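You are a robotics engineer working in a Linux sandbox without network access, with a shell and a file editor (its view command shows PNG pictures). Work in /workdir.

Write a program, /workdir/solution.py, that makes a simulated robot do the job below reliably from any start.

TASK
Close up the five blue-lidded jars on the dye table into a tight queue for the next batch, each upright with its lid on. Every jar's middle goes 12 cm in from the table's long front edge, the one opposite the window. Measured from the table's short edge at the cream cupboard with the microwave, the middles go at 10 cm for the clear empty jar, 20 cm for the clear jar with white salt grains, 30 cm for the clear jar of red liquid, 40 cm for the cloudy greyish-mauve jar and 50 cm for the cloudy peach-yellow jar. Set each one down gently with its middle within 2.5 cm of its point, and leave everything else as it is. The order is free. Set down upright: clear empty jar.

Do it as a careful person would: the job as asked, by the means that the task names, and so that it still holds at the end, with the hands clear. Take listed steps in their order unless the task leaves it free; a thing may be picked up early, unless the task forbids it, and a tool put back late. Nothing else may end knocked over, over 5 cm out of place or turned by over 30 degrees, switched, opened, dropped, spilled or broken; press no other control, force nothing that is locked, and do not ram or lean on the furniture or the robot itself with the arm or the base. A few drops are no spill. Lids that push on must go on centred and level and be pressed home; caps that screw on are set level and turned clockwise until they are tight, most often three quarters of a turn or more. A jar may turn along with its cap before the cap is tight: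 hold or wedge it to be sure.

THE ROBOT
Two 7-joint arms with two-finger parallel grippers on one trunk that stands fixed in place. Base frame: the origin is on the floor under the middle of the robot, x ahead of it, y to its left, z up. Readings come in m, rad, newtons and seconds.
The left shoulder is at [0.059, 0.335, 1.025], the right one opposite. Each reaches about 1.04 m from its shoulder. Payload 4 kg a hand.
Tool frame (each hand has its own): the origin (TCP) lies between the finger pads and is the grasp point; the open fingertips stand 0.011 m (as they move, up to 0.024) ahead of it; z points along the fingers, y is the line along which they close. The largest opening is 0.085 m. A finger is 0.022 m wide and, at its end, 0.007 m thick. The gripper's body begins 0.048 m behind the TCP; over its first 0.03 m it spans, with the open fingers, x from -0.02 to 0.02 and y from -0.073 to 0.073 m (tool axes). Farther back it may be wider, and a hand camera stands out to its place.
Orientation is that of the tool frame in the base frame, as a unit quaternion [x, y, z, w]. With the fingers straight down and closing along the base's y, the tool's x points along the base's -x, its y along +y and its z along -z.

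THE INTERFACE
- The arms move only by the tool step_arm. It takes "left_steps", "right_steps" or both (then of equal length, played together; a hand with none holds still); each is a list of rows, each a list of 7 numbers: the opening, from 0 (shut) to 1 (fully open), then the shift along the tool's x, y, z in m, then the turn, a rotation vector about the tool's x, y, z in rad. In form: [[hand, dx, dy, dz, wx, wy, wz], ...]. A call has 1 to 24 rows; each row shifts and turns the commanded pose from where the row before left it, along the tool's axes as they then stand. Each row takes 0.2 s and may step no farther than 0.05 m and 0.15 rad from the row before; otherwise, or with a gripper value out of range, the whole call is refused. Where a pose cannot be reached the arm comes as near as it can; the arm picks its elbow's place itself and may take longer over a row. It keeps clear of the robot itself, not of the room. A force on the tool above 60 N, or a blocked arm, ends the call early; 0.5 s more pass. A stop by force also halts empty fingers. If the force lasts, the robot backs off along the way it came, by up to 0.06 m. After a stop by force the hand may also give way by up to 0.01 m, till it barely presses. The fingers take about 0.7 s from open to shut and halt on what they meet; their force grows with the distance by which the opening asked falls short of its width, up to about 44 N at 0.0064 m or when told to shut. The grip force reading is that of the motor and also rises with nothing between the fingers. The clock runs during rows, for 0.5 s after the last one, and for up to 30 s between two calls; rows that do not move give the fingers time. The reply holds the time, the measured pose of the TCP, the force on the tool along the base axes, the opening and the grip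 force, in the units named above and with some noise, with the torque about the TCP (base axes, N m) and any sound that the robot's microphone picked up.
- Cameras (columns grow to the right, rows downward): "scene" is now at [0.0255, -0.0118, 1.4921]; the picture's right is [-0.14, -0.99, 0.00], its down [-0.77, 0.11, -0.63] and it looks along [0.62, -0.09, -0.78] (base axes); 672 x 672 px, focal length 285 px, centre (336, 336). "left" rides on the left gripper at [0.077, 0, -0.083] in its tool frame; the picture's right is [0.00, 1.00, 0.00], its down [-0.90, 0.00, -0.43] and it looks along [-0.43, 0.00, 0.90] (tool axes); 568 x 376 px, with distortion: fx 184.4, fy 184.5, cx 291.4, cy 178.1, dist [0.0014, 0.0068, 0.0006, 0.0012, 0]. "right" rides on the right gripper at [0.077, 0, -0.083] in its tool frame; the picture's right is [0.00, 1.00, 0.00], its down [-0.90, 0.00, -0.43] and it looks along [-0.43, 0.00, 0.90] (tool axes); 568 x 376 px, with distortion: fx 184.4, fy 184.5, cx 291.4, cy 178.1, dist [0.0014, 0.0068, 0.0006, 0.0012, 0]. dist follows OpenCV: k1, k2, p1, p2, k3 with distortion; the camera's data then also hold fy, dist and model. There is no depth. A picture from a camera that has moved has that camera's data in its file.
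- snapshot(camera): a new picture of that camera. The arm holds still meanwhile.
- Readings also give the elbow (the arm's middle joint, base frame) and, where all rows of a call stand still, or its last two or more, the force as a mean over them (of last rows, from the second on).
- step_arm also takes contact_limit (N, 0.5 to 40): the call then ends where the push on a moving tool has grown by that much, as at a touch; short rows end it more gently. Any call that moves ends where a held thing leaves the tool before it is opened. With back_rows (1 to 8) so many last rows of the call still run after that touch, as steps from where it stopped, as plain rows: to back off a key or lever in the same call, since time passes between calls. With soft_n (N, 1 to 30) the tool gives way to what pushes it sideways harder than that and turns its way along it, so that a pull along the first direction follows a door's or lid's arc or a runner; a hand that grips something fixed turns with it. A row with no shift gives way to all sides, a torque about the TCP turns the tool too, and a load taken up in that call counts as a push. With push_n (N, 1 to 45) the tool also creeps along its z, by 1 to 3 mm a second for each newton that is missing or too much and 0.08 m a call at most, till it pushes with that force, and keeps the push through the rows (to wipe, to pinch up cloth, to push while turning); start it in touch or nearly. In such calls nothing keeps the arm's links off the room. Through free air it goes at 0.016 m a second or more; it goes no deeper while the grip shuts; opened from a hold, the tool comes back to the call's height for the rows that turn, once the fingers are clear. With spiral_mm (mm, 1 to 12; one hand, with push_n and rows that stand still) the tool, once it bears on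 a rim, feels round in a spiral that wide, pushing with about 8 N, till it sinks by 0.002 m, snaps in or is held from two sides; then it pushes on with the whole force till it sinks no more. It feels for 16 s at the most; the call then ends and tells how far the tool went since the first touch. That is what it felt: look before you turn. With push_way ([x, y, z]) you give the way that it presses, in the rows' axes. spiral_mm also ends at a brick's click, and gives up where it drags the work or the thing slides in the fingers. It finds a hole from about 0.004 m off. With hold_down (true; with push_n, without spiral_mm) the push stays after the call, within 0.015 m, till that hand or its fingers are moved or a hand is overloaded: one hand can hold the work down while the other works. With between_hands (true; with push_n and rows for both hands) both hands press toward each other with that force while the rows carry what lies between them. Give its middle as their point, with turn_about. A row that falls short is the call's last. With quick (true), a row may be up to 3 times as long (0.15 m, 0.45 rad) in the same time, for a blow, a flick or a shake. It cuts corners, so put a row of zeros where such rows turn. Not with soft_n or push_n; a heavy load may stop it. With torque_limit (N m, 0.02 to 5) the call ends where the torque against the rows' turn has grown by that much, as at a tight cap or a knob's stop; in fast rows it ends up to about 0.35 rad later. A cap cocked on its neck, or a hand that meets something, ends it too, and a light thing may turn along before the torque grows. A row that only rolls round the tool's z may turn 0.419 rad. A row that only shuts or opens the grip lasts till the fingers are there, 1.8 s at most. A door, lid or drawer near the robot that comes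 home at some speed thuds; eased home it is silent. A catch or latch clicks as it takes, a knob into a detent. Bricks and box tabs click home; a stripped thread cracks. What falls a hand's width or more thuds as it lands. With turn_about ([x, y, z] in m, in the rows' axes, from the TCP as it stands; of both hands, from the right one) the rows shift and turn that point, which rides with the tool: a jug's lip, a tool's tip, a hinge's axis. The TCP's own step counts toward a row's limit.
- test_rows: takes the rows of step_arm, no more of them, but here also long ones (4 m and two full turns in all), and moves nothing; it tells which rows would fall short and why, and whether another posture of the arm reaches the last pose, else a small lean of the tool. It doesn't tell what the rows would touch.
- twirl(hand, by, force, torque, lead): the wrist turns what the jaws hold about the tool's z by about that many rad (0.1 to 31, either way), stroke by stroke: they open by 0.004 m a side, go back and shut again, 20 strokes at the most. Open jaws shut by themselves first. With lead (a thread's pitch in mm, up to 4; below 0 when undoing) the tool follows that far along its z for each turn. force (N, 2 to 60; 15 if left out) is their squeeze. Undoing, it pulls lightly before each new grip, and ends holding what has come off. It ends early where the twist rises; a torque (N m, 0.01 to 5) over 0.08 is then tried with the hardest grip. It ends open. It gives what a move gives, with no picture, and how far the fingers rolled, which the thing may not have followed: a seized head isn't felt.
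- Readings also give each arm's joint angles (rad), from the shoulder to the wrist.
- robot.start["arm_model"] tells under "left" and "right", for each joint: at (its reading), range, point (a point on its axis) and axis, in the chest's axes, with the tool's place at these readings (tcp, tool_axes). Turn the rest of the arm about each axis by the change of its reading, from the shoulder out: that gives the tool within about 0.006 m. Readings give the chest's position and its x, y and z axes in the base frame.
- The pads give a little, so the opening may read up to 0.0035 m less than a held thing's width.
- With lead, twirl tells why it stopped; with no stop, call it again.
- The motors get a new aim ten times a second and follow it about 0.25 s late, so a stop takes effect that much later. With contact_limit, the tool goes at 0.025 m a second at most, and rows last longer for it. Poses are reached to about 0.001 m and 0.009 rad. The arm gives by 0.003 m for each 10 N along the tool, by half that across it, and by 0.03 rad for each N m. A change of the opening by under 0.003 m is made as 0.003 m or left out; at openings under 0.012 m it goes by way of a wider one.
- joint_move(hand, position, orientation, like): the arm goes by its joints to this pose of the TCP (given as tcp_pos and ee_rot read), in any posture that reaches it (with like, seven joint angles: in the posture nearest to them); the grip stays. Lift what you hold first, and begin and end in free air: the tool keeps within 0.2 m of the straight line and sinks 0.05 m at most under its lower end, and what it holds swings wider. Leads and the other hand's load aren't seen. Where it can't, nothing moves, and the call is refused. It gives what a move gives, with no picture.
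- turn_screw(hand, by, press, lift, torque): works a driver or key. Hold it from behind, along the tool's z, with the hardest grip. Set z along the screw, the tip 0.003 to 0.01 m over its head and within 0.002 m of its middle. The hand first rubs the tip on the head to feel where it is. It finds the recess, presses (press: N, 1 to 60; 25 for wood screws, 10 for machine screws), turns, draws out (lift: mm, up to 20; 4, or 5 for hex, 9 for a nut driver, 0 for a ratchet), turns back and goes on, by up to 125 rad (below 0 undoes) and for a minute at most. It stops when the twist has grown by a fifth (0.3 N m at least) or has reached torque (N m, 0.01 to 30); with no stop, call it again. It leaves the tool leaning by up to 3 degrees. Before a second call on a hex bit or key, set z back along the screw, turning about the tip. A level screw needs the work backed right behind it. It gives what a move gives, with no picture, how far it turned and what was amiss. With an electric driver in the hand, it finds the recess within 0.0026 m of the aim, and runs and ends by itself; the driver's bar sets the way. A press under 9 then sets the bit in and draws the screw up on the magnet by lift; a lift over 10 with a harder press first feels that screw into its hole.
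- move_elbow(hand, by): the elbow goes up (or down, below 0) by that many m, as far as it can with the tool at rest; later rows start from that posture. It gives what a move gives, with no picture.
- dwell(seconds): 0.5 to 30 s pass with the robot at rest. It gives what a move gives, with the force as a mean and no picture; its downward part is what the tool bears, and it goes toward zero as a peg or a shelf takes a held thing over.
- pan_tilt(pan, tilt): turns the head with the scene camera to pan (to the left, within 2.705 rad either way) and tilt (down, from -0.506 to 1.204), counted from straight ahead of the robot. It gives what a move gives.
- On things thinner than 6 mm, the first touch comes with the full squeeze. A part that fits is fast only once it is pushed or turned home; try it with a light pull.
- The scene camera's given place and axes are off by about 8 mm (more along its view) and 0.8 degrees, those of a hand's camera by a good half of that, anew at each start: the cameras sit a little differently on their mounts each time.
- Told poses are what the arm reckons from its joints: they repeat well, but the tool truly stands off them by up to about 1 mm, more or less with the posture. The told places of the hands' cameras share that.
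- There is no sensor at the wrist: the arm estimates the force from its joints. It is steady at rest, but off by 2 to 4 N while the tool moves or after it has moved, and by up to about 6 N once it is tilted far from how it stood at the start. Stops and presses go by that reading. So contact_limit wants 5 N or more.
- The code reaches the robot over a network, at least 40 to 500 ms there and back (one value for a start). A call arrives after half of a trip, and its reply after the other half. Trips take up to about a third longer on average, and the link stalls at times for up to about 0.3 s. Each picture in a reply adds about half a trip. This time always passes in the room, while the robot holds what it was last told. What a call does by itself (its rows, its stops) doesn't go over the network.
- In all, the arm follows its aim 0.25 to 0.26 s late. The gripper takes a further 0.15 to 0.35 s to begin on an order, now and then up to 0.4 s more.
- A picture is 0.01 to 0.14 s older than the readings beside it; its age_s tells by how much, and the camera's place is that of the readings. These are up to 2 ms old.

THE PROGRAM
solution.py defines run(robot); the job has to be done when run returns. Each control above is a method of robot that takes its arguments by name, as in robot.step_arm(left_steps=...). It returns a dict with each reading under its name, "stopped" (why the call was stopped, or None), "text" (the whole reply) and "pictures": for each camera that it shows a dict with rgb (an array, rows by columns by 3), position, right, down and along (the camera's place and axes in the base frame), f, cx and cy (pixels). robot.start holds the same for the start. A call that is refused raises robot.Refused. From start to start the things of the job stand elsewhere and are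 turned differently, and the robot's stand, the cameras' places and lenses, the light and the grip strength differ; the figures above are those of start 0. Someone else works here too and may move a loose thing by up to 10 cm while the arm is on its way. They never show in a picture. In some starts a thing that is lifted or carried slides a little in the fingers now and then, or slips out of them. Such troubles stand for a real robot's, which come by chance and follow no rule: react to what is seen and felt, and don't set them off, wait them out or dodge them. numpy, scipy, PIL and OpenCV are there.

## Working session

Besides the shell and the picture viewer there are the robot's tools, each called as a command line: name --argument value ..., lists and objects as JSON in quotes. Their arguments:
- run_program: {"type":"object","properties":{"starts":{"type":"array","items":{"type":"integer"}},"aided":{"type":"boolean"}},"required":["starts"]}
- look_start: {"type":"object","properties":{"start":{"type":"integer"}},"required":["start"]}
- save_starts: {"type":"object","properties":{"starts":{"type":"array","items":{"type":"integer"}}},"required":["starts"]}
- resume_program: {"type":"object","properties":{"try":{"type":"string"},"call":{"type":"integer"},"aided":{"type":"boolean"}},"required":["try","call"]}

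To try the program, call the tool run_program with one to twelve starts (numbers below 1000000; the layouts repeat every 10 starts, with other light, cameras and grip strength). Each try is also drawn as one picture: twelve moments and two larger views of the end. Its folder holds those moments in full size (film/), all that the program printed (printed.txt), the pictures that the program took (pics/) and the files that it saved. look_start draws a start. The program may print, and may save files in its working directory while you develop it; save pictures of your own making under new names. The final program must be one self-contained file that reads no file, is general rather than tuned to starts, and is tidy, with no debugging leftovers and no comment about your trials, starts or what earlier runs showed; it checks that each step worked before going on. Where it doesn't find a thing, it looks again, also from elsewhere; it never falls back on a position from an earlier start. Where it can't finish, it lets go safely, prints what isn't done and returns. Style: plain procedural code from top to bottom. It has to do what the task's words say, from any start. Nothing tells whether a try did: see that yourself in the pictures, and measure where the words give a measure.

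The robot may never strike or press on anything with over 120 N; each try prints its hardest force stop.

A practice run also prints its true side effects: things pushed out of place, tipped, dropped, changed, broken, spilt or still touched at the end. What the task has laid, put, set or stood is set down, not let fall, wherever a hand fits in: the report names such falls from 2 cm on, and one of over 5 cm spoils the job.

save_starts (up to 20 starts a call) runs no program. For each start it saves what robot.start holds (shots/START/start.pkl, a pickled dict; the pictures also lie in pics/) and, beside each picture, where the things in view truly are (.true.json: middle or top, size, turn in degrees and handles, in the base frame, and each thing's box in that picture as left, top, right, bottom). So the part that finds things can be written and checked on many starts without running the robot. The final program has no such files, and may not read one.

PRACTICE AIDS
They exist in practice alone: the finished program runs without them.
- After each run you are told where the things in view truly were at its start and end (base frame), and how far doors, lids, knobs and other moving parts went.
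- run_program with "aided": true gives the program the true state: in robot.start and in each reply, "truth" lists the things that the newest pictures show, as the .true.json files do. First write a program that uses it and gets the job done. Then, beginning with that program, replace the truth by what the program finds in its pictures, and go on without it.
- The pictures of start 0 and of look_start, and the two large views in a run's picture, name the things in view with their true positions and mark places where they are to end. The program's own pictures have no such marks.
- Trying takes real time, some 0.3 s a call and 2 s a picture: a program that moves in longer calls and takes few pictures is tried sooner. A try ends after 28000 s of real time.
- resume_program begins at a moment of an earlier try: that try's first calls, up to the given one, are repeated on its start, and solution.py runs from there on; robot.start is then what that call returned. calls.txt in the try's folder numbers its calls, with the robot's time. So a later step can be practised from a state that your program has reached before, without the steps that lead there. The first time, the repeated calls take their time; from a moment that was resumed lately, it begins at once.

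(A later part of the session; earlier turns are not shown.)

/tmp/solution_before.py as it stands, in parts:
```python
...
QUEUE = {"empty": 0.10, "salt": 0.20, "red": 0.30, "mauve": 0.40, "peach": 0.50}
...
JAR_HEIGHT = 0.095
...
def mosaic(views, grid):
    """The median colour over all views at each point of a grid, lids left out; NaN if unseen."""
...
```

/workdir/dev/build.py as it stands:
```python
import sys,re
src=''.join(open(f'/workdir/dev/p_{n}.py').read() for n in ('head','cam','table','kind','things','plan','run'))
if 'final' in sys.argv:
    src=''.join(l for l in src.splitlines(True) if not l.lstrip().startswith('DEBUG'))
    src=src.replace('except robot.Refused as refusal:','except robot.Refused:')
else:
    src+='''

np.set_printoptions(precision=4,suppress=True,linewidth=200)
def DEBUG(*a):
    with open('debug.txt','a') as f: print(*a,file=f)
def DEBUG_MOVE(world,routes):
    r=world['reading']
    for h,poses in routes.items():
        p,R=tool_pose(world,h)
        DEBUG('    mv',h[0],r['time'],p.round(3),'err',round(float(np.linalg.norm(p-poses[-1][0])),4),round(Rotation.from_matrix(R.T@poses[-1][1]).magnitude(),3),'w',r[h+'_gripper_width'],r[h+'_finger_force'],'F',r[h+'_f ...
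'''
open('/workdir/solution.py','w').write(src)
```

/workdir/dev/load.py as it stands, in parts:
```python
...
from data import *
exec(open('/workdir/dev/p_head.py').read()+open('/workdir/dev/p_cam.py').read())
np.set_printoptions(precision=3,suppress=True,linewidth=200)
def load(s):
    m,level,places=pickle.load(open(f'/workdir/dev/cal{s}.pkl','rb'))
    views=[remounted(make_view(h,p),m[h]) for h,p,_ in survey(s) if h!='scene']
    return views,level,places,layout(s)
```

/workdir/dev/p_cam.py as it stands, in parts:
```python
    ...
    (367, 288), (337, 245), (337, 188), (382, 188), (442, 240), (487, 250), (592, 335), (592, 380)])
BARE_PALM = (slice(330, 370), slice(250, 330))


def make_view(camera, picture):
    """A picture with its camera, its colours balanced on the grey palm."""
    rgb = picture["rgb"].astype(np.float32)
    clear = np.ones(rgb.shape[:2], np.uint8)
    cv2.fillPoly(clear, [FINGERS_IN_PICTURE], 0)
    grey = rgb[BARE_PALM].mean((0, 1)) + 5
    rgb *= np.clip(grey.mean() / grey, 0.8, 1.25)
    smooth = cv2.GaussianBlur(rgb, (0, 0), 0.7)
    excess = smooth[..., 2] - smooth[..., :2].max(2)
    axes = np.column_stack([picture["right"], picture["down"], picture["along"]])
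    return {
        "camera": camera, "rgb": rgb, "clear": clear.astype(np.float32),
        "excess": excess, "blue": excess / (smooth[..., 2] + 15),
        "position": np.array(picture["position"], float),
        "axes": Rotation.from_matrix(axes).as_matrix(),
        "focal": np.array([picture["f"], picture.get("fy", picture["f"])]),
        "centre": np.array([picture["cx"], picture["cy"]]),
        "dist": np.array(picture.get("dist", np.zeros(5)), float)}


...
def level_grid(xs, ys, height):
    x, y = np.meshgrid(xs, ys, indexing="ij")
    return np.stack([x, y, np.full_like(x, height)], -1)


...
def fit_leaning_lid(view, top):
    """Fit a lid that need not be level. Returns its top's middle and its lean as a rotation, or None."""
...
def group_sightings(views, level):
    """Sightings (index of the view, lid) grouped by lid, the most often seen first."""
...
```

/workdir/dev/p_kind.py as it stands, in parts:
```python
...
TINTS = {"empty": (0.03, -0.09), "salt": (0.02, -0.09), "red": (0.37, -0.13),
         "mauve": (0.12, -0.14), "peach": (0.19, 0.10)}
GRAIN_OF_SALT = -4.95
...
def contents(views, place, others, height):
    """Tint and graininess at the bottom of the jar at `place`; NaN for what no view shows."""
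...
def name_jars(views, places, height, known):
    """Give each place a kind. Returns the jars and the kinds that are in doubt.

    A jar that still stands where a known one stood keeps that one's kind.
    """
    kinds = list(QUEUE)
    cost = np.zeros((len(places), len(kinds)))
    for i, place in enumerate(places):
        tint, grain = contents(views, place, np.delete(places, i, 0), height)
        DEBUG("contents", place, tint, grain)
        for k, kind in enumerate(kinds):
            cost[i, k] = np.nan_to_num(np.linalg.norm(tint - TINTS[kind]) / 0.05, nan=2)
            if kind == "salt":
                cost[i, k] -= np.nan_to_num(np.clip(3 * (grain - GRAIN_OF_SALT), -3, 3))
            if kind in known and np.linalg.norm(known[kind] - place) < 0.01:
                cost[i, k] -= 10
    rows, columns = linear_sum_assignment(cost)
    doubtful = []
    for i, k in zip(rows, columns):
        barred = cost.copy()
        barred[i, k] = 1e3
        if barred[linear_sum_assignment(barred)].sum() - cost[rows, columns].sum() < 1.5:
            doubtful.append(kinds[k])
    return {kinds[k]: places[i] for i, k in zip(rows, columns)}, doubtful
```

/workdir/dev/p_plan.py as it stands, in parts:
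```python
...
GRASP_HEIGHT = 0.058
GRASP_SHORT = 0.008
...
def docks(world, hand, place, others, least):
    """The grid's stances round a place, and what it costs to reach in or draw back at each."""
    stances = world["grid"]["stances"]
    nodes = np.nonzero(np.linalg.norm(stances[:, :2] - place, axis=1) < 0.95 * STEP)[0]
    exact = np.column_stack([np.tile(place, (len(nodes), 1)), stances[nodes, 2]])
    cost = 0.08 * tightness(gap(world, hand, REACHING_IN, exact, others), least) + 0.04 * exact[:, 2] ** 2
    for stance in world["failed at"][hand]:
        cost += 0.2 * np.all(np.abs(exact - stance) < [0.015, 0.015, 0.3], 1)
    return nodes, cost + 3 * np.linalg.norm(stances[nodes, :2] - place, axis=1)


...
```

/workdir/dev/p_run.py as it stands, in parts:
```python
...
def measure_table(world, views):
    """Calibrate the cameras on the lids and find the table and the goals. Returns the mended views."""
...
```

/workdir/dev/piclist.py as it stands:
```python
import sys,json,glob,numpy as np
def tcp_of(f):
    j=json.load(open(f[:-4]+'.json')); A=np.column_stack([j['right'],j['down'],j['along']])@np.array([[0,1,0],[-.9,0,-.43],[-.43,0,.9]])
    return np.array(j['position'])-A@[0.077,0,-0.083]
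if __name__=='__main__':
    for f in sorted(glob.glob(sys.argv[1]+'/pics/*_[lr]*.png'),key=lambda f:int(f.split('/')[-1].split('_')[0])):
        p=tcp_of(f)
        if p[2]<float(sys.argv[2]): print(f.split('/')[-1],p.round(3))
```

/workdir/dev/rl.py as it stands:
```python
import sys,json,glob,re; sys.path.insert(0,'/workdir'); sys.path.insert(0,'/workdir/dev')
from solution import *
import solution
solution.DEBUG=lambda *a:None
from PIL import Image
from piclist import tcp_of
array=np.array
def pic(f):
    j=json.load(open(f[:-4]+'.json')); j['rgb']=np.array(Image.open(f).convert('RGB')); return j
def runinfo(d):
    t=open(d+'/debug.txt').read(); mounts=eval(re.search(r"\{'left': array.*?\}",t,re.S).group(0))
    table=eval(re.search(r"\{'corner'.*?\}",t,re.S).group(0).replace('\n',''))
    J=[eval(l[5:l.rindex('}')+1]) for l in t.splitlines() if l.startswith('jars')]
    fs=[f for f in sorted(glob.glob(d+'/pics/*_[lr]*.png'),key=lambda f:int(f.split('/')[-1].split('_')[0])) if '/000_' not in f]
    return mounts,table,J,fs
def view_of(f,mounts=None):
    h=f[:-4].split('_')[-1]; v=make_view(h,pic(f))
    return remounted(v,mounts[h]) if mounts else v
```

```bash
cd /workdir && python3 - <<'E'
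def sub(p,pairs):
    s=open(p).read()
    for a,b in pairs:
        assert s.count(a)==1,(p,a,s.count(a))
        s=s.replace(a,b)
    open(p,'w').write(s)
sub('dev/p_cam.py',[
('''BARE_PALM = (slice(330, 370), slice(250, 330))


def make_view(camera, picture):
    """A picture with its camera, its colours balanced on the grey palm."""
    rgb = picture["rgb"].astype(np.float32)
''','''

def balanced(rgb):
    """The picture with its colours balanced on the grey hand, the darker half of its lowest rows."""
    colours = cv2.blur(rgb[-76:], (5, 5)).reshape(-1, 3) + 5
    greys = colours[colours.max(1) <= np.median(colours.max(1))]
    return rgb * np.median(greys.mean(1, keepdims=True) / greys, 0)


def make_view(camera, picture):
    """A hand camera's picture with its lens, its place and how blue each pixel is."""
    rgb = balanced(picture["rgb"].astype(np.float32))
'''),
('''    grey = rgb[BARE_PALM].mean((0, 1)) + 5
    rgb *= np.clip(grey.mean() / grey, 0.8, 1.25)
''','')])
sub('dev/p_plan.py',[
('''    for stance in world["failed at"][hand]:
        cost += 0.2 * np.all(np.abs(exact - stance) < [0.015, 0.015, 0.3], 1)
''','''    failures = sum(np.all(np.abs(exact - stance) < [0.015, 0.015, 0.3], 1) for stance in world["failed at"][hand])
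    cost += 0.3 * np.maximum(failures - 1, 0)
''')])
E
python3 dev/build.py
cat > dev/t_reg.py <<'E'
exec(open('/workdir/dev/rl.py').read())
from multiprocessing import Pool
import pickle
CORNER={0:(0.54,0.38),4:(0.54,0.38),5:(0.54,0.38),6:(0.54,0.38),1:(0.49,0.33),2:(0.54,0.43),3:(0.59,0.38),7:(0.54,0.33),8:(0.54,0.33),9:(0.54,0.33)}
def job(d):
    mounts,table,J,fs=runinfo(d); s=int(d.split('start')[1])
    w={}; views=measure_table(w,[view_of(f) for f in fs[:18]])
    if not views: return d+' NO TABLE',None
    groups=group_sightings(views,w['level'])
    places=np.array([np.median([l['top'][:2] for _,l in g],0) for g in groups[:5]])
    jars,doubt=name_jars(views,places,w['table']['height'],{})
    J0=J[0]; c={k:contents(views,J0[k],[p for kk,p in J0.items() if kk!=k],w['table']['height']) for k in J0}
    err=max(np.linalg.norm(w['goals'][k]-(np.array(CORNER[s%10])+[0.12,-a])) for k,a in QUEUE.items())
    return f"{d[5:]} goalerr {err*1000:.1f} h {w['table']['height']:.4f} {[len(g) for g in groups]} dpos {max(np.linalg.norm(jars[k]-J0[k]) for k in J0)*1000:.1f} {doubt} salt {c['salt'][1]:.2f} empty {c['empty'][1]:.2f}",c
if __name__=='__main__':
    C=[]
    with Pool(2) as P:
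        for o,c in P.imap(job,sorted(sum((glob.glob(a) for a in sys.argv[1:]),[]))):
            print(o,flush=True); C+=[c]*(c is not None)
    for k in QUEUE:
        t=np.array([c[k][0] for c in C]); print(k,np.nanmean(t,0).round(3),np.nanstd(t,0).round(3),np.nanmin(t,0).round(3),np.nanmax(t,0).round(3))
E
OMP_NUM_THREADS=1 python3 dev/t_reg.py 'runs/009*' 'runs/01*'
```

```text
009_start1 goalerr 2.0 h 0.8004 [18, 17, 15, 15, 10] dpos 0.2 [] salt -4.25 empty -5.96
009_start2 goalerr 2.0 h 0.7988 [18, 18, 17, 14, 14] dpos 0.2 [] salt -4.05 empty -5.41
009_start3 goalerr 6.3 h 0.7992 [18, 17, 12, 11, 8] dpos 0.5 [] salt -4.16 empty -6.09
009_start4 goalerr 2.8 h 0.7994 [18, 18, 17, 15, 12] dpos 0.2 [] salt -3.99 empty -5.28
009_start5 goalerr 4.5 h 0.8002 [18, 15, 13, 13, 12] dpos 0.2 [] salt -4.29 empty -6.16
010_start6 goalerr 2.0 h 0.7996 [18, 17, 17, 14, 14] dpos 0.1 [] salt -4.11 empty -5.94
010_start7 goalerr 0.0 h 0.7994 [17, 17, 16, 14, 11] dpos 0.2 [] salt -4.51 empty -5.59
010_start8 goalerr 2.8 h 0.8001 [17, 17, 15, 13, 11] dpos 0.3 [] salt -4.44 empty -6.14
010_start9 goalerr 2.0 h 0.7997 [17, 16, 16, 14, 14] dpos 0.2 [] salt -4.18 empty -5.78
011_start10 goalerr 4.0 h 0.7999 [18, 18, 15, 15, 12] dpos 0.2 [] salt -4.28 empty -5.94
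011_start11 goalerr 0.0 h 0.8001 [18, 17, 15, 15, 11] dpos 0.1 [] salt -4.03 empty -5.26
011_start12 goalerr 4.5 h 0.7997 [18, 18, 17, 15, 14] dpos 0.3 [] salt -3.95 empty -5.79
011_start13 goalerr 2.8 h 0.8007 [18, 17, 12, 12, 8] dpos 0.3 [] salt -4.42 empty -6.40
011_start14 goalerr 4.5 h 0.7995 [18, 18, 17, 15, 12] dpos 0.1 [] salt -4.11 empty -5.83
011_start7 goalerr 0.0 h 0.7997 [17, 17, 16, 14, 11] dpos 0.2 [] salt -4.38 empty -5.60
012_start1024 goalerr 2.8 h 0.8001 [18, 18, 17, 15, 12] dpos 0.3 [] salt -3.92 empty -5.32
012_start135 goalerr 2.8 h 0.7999 [18, 15, 15, 13, 12] dpos 0.3 [] salt -4.44 empty -5.90
012_start246 goalerr 3.4 h 0.7993 [18, 17, 17, 14, 14] dpos 0.1 [] salt -4.19 empty -5.74
012_start357 goalerr 4.5 h 0.7997 [18, 17, 16, 14, 11] dpos 0.3 [] salt -4.23 empty -5.41
012_start468 goalerr 2.0 h 0.7999 [17, 16, 16, 14, 11] dpos 0.2 [] salt -4.74 empty -6.09
012_start579 goalerr 2.0 h 0.7998 [18, 17, 17, 14, 14] dpos 0.3 [] salt -4.25 empty -5.39
012_start680 goalerr 4.5 h 0.7997 [18, 18, 15, 15, 11] dpos 0.1 [] salt -4.00 empty -6.53
012_start791 goalerr 4.5 h 0.8006 [18, 17, 15, 15, 11] dpos 0.2 [] salt -4.24 empty -5.73
012_start802 goalerr 4.5 h 0.8000 [18, 18, 17, 15, 14] dpos 0.1 [] salt -4.11 empty -5.42
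012_start913 goalerr 7.2 h 0.7999 [18, 17, 12, 10, 8] dpos 0.3 [] salt -4.21 empty -6.24
013_start1135 goalerr 3.4 h 0.7988 [18, 15, 13, 12, 12] dpos 0.3 [] salt -3.95 empty -6.11
013_start1246 goalerr 2.0 h 0.7995 [18, 18, 17, 14, 14] dpos 0.3 [] salt -4.66 empty -5.74
013_start1357 goalerr 2.8 h 0.7996 [17, 17, 16, 14, 11] dpos 0.1 [] salt -4.51 empty -5.74
013_start1468 goalerr 3.3 h 0.8004 [17, 17, 15, 14, 11] dpos 0.3 [] salt -4.09 empty -5.80
013_start1579 goalerr 4.0 h 0.7994 [18, 17, 15, 14, 14] dpos 0.2 [] salt -4.19 empty -5.63
013_start1680 goalerr 4.6 h 0.7992 [18, 18, 15, 15, 11] dpos 0.3 [] salt -4.23 empty -6.45
013_start1791 goalerr 2.0 h 0.7994 [18, 17, 15, 14, 11] dpos 0.2 [] salt -4.19 empty -5.48
013_start913 goalerr 7.8 h 0.8002 [18, 17, 12, 10, 8] dpos 0.2 [] salt -4.33 empty -6.30
014_start2002 goalerr 2.0 h 0.7993 [18, 18, 17, 15, 14] dpos 0.2 [] salt -4.27 empty -6.22
014_start2014 goalerr 2.0 h 0.8007 [18, 18, 17, 15, 12] dpos 0.2 [] salt -4.31 empty -5.87
014_start2027 goalerr 2.0 h 0.8000 [17, 17, 15, 14, 11] dpos 0.2 [] salt -4.58 empty -5.65
014_start2033 goalerr 4.5 h 0.7996 [18, 16, 12, 10, 8] dpos 0.4 [] salt -4.28 empty -5.80
empty [ 0.031 -0.091] [0.009 0.016] [ 0.01  -0.128] [ 0.05  -0.057]
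salt [-0.001 -0.101] [0.008 0.02 ] [-0.016 -0.144] [ 0.019 -0.059]
red [ 0.346 -0.139] [0.04  0.023] [ 0.275 -0.192] [ 0.431 -0.105]
mauve [ 0.102 -0.142] [0.008 0.017] [ 0.082 -0.185] [ 0.12  -0.122]
peach [0.178 0.099] [0.024 0.091] [ 0.131 -0.062] [0.217 0.231]
```

```bash
cd /workdir && sed -i 's/^TINTS = .*/TINTS = {"empty": (0.02, -0.09), "salt": (0.01, -0.10), "red": (0.35, -0.14),/; s/^         "mauve": (0.12, -0.14), "peach": (0.19, 0.10)}/         "mauve": (0.10, -0.14), "peach": (0.18, 0.10)}/' dev/p_kind.py && python3 dev/build.py && cat > /tmp/t.py <<'E'
exec(open('/workdir/dev/rl.py').read())
d='runs/013_start1680'; mounts,table,J,fs=runinfo(d)
hi=[f for f in fs if tcp_of(f)[2]>1.04]
views=[view_of(f,mounts) for f in hi[:18]+hi[-20:]]
c=table['corner']; xs=c[0]+0.5-0.001*np.arange(520); ys=c[1]+0.02-0.001*np.arange(900)
m=np.nan_to_num(mosaic(views,level_grid(xs,ys,table['height']))); im=np.clip(m*1.4,0,255).astype(np.uint8).copy()
col={'empty':(255,255,255),'salt':(0,255,255),'red':(255,0,0),'mauve':(255,0,255),'peach':(255,255,0)}
for dd in glob.glob('runs/009*')+glob.glob('runs/010*')+['runs/011_start10']:
    _,t,JJ,_=runinfo(dd)
    for k,p in JJ[0].items():
        q=p-t['corner']; cv2.circle(im,(int((0.02-q[1])*1000),int((0.5-q[0])*1000)),5,col[k],2)
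Image.fromarray(cv2.resize(im,None,fx=1.5,fy=1.5)).save('/tmp/m.png')
E
python3 /tmp/t.py
```

```text
(no output)
```

View /tmp/m.png

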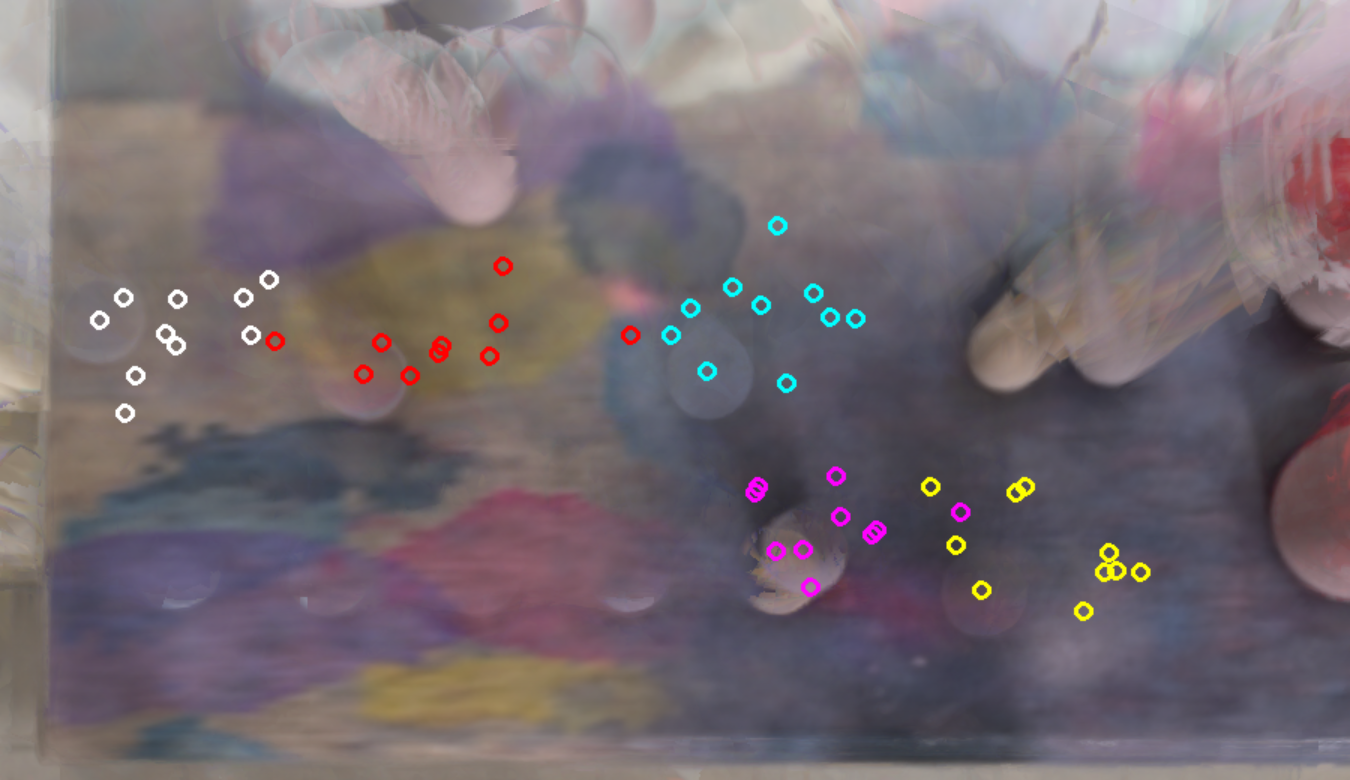

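```bash
cd /workdir && cat > dev/t_names2.py <<'E'
exec(open('/workdir/dev/rl.py').read())
from multiprocessing import Pool
np.set_printoptions(precision=2,suppress=True)
def job(d):
    mounts,table,J,fs=runinfo(d)
    views=[view_of(f,mounts) for f in fs[-20:-2]]
    J0=J[-1]; places=np.array(list(J0.values()))
    jars,doubt=name_jars(views,places,table['height'],{})
    g={k:contents(views,J0[k],[p for kk,p in J0.items() if kk!=k],table['height']) for k in QUEUE}
    return f"{d[5:]} same={all(np.allclose(jars[k],J0[k]) for k in J0)} {doubt} "+' '.join(f"{k[0]}{g[k][0]}{g[k][1]:.1f}" for k in QUEUE)
with Pool(2) as P:
    for o in P.map(job,sorted(glob.glob('runs/01[34]*')+glob.glob('runs/011*'))): print(o)
E
OMP_NUM_THREADS=1 python3 dev/t_names2.py
```

```text
011_start10 same=True [] e[ 0.01 -0.21]-6.0 s[ 0.   -0.12]-4.2 r[ 0.34 -0.18]nan m[ 0.1  -0.15]-6.3 p[0.17 0.03]nan
011_start11 same=True [] e[ 0.03 -0.01]nan s[ 0.01 -0.09]-4.2 r[ 0.41 -0.23]nan m[ 0.12 -0.15]-5.7 p[0.17 0.02]nan
011_start12 same=True ['mauve', 'empty'] e[ 0.   -0.21]-5.8 s[ 0.01 -0.08]-4.0 r[ 0.22 -0.13]nan m[ 0.08 -0.14]-5.7 p[0.16 0.05]nan
011_start13 same=True [] e[ 0.01 -0.15]-6.3 s[ 0.   -0.12]-4.5 r[ 0.35 -0.18]nan m[ 0.1  -0.14]-6.4 p[0.16 0.01]nan
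011_start14 same=True [] e[ 0.03 -0.05]-5.9 s[-0.01 -0.17]-4.3 r[ 0.28 -0.19]nan m[ 0.1  -0.18]-6.7 p[ 0.16 -0.02]nan
011_start7 same=True ['mauve', 'empty'] e[ 0.   -0.23]-6.1 s[-0.   -0.12]-4.1 r[ 0.27 -0.19]nan m[ 0.09 -0.15]-6.6 p[ 0.13 -0.02]nan
013_start1135 same=True [] e[ 0.01 -0.21]-6.5 s[ 0.01 -0.07]nan r[ 0.23 -0.11]nan m[ 0.12 -0.15]-6.0 p[0.17 0.05]nan
013_start1246 same=True ['mauve', 'empty'] e[ 0.01 -0.25]-5.9 s[-0.   -0.18]-4.6 r[ 0.34 -0.22]nan m[ 0.11 -0.19]-6.2 p[0.15 0.  ]nan
013_start1357 same=True [] e[ 0.01 -0.23]-6.5 s[-0.   -0.11]-4.4 r[ 0.29 -0.19]nan m[ 0.13 -0.15]-5.3 p[ 0.15 -0.02]nan
013_start1468 same=True [] e[ 0.   -0.22]-6.1 s[-0.   -0.12]-3.9 r[ 0.27 -0.17]nan m[ 0.12 -0.14]-5.8 p[0.16 0.  ]nan
013_start1579 same=True ['mauve', 'empty'] e[ 0.   -0.24]-5.8 s[-0.01 -0.15]-3.9 r[ 0.25 -0.22]nan m[ 0.1  -0.18]-6.7 p[ 0.14 -0.04]nan
013_start1680 same=True [] e[ 0.02 -0.21]-6.5 s[ 0.02 -0.11]-4.4 r[ 0.35 -0.18]nan m[ 0.12 -0.15]-7.5 p[0.18 0.07]nan
013_start1791 same=True [] e[ 0.03 -0.09]-4.7 s[ 0.   -0.12]-4.0 r[ 0.19 -0.08]nan m[ 0.08 -0.19]-5.4 p[ 0.15 -0.04]nan
013_start913 same=True [] e[ 0.01 -0.19]-6.1 s[-0.   -0.12]-4.3 r[ 0.32 -0.17]nan m[ 0.11 -0.15]-5.6 p[0.15 0.01]nan
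014_start2002 same=True ['mauve', 'empty'] e[-0.   -0.24]-6.6 s[-0.   -0.15]-4.1 r[ 0.25 -0.18]nan m[ 0.09 -0.2 ]-6.1 p[0.17 0.06]nan
014_start2014 same=True [] e[ 0.03 -0.01]nan s[-0.01 -0.14]-4.1 r[ 0.29 -0.18]nan m[ 0.11 -0.16]-6.4 p[0.17 0.04]nan
014_start2027 same=True [] e[ 0.   -0.22]-6.7 s[-0.   -0.11]-4.1 r[ 0.28 -0.18]nan m[ 0.11 -0.15]-7.3 p[ 0.15 -0.  ]nan
014_start2033 same=True [] e[ 0.   -0.15]-5.6 s[-0.02 -0.16]-4.0 r[ 0.3  -0.22]nan m[ 0.09 -0.18]-6.2 p[0.15 0.  ]nan
```

```bash
cd /workdir && cat > /tmp/t.py <<'E'
exec(open('/workdir/dev/rl.py').read())
from multiprocessing import Pool
import pickle
def job(d):
    mounts,table,J,fs=runinfo(d); out=[]
    for ff,J0 in ((fs[:18],J[0]),(fs[-20:-2],J[-1])):
        views=[view_of(f,mounts) for f in ff]
        out.append([contents(views,J0[k],[p for kk,p in J0.items() if kk!=k],table['height']) for k in QUEUE])
    return out
with Pool(2) as P: R=P.map(job,[d for d in sorted(glob.glob('runs/01[1234]*')) if d!='runs/012_start913'])
pickle.dump(R,open('/tmp/cont.pkl','wb'))
E
OMP_NUM_THREADS=1 python3 /tmp/t.py; cat > /tmp/u.py <<'E'
import pickle,numpy as np,itertools
R=pickle.load(open('/tmp/cont.pkl','rb'))
def margin(c,T,S):
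    cost=np.array([[np.nan_to_num(np.linalg.norm((t-T[k])/S),nan=2)-(k==1)*np.nan_to_num(np.clip(3*(g+4.95),-3,3)) for k in range(5)] for t,g in c])
    tot=[cost[range(5),p].sum() for p in itertools.permutations(range(5))]
    return min(tot[1:])-tot[0]
for T,S in (([(0.02,-0.09),(0.01,-0.10),(0.35,-0.14),(0.10,-0.14),(0.18,0.10)],(0.05,0.05)),
 ([(0.02,-0.12),(0.0,-0.12),(0.32,-0.16),(0.10,-0.15),(0.17,0.06)],(0.04,0.08)),
 ([(0.02,-0.12),(0.0,-0.12),(0.32,-0.16),(0.10,-0.15),(0.17,0.06)],(0.04,0.06))):
    for i in (0,1):
        m=np.array([margin(r[i],np.array(T),np.array(S)) for r in R]); print(S,i,np.sort(m)[:6].round(2),np.median(m).round(2))
E
python3 /tmp/u.py
```

```text
(0.05, 0.05) 0 [2.32 2.63 2.65 2.66 2.69 2.7 ] 2.85
(0.05, 0.05) 1 [1.01 1.27 1.34 1.35 1.39 1.47] 1.71
(0.04, 0.08) 0 [2.54 2.57 2.66 2.67 2.68 2.71] 3.25
(0.04, 0.08) 1 [1.61 1.76 2.03 2.14 2.29 2.66] 2.99
(0.04, 0.06) 0 [2.57 2.61 2.61 2.67 2.69 3.01] 3.22
(0.04, 0.06) 1 [1.88 1.88 2.06 2.17 2.27 2.33] 2.84
```

```bash
cd /workdir && python3 - <<'E'
def sub(p,pairs):
    s=open(p).read()
    for a,b in pairs:
        assert s.count(a)==1,(p,a,s.count(a))
        s=s.replace(a,b)
    open(p,'w').write(s)
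sub('dev/p_kind.py',[
('''TINTS = {"empty": (0.02, -0.09), "salt": (0.01, -0.10), "red": (0.35, -0.14),
         "mauve": (0.10, -0.14), "peach": (0.18, 0.10)}
''','''TINTS = {"empty": (0.02, -0.12), "salt": (0.0, -0.12), "red": (0.32, -0.16),
         "mauve": (0.10, -0.15), "peach": (0.17, 0.06)}
TINT_SPREAD = (0.04, 0.06)
'''),
('np.linalg.norm(tint - TINTS[kind]) / 0.05','np.linalg.norm((tint - TINTS[kind]) / TINT_SPREAD)')])
E
python3 dev/build.py; cat > /tmp/t.py <<'E'
exec(open('/workdir/dev/rl.py').read())
d='runs/014_start2033'; mounts,table,J,fs=runinfo(d)
for n in (276,280,283,288):
    f=f'{d}/pics/{n}_left.png'; v=view_of(f,mounts); p=tcp_of(f)
    A=v['axes']@np.array([[0,1,0],[-.9,0,-.43],[-.43,0,.9]]); hd=A[:2,2]/np.linalg.norm(A[:2,2])
    seat=p+np.r_[GRASP_SHORT*hd,JAR_HEIGHT-GRASP_HEIGHT]
    for ahead,down in ((0, 0), (0.008, 0.012), (-0.012, 0.012),(-0.022,0.012)):
        l=fit_leaning_lid(v,seat+np.r_[ahead*hd,-down])
        print(n,ahead,down,l and ((l[0]-seat).round(4),np.degrees(np.linalg.norm(l[1])).round(1)))
E
python3 /tmp/t.py; python3 - <<'E'
import json,glob,numpy as np,pickle
from scipy.spatial.transform import Rotation
for h in ('left','right'):
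    o=[]
    for f in sorted(glob.glob('/workdir/shots/*/start.pkl')):
        s=pickle.load(open(f,'rb')); P=s['pictures'][h]; R=Rotation.from_quat(s[h+'_ee_rot']).as_matrix()
        o.append(np.r_[(np.array(P['position'])-s[h+'_tcp_pos'])@R,np.array(P['along'])@R])
    o=np.array(o); print(h,len(o),o.mean(0).round(4),o.std(0).round(4))
E
```

```text
276 0 0 (array([ 0.0016,  0.0011, -0.0013]), np.float64(0.7))
276 0.008 0.012 (array([ 0.0016,  0.0011, -0.0013]), np.float64(0.7))
276 -0.012 0.012 (array([ 0.0032,  0.0012, -0.0012]), np.float64(1.3))
276 -0.022 0.012 None
280 0 0 (array([-0.0055,  0.0019, -0.01  ]), np.float64(7.7))
280 0.008 0.012 (array([-0.0055,  0.0019, -0.01  ]), np.float64(7.5))
280 -0.012 0.012 (array([-0.0055,  0.002 , -0.01  ]), np.float64(7.6))
280 -0.022 0.012 (array([ 0.0031,  0.0016, -0.0136]), np.float64(12.7))
283 0 0 (array([-0.0055,  0.0019, -0.01  ]), np.float64(7.6))
283 0.008 0.012 (array([-0.0055,  0.0019, -0.01  ]), np.float64(7.5))
283 -0.012 0.012 (array([-0.0055,  0.0019, -0.0099]), np.float64(7.6))
283 -0.022 0.012 (array([ 0.0026,  0.0016, -0.0133]), np.float64(12.3))
288 0 0 (array([-0.0075,  0.0045, -0.0104]), np.float64(6.1))
288 0.008 0.012 (array([-0.0074,  0.0045, -0.0104]), np.float64(6.2))
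288 -0.012 0.012 (array([-0.0074,  0.0045, -0.0104]), np.float64(6.2))
288 -0.022 0.012 (array([-0.0041,  0.0046, -0.0111]), np.float64(8.9))
left 20 [ 7.670e-02  3.000e-04 -8.350e-02 -4.306e-01 -0.000e+00  9.025e-01] [0.001  0.0009 0.0002 0.0008 0.0006 0.0004]
right 20 [ 7.670e-02 -1.000e-04 -8.230e-02 -4.307e-01 -2.000e-04  9.025e-01] [0.0005 0.0003 0.0008 0.0009 0.0007 0.0005]
```

```bash
cd /workdir && grep -h "^test" runs/*/debug.txt | sort | uniq -c | sort -rn | cut -c1-400 | head; grep -rl "fall short" runs/*/printed.txt runs/*/calls.txt | head; grep -h "fall short" runs/*/printed.txt | cut -c1-700 | head -5
```

```text
    241 test every row is in reach
runs/002_start0/printed.txt
{'stopped': None, 'text': 'left hand would fall short: row 1 (row 1: joint 4 at its end (1 is at the shoulder); short by 0.252 m and 0.0 rad; no clear posture reaches the last pose from here; it does with the tool turned by [0.087, 0.192, 0.175] rad about the base axes)', 'left hand would fall short': 'row 1 (row 1: joint 4 at its end (1 is at the shoulder); short by 0.252 m and 0.0 rad; no clear posture reaches the last pose from here; it does with the tool turned by [0.087, 0.192, 0.175] rad about the base axes)', 'truth': [{'name': 'empty dye jar', 'centre': [0.824, 0.333, 0.846], 'size': [0.074, 0.073, 0.092], 'yaw': -155.0, 'tilt': 0, 'foot_top_z': [0.8, 0.892]}, {'name': 'dyeing area',
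```

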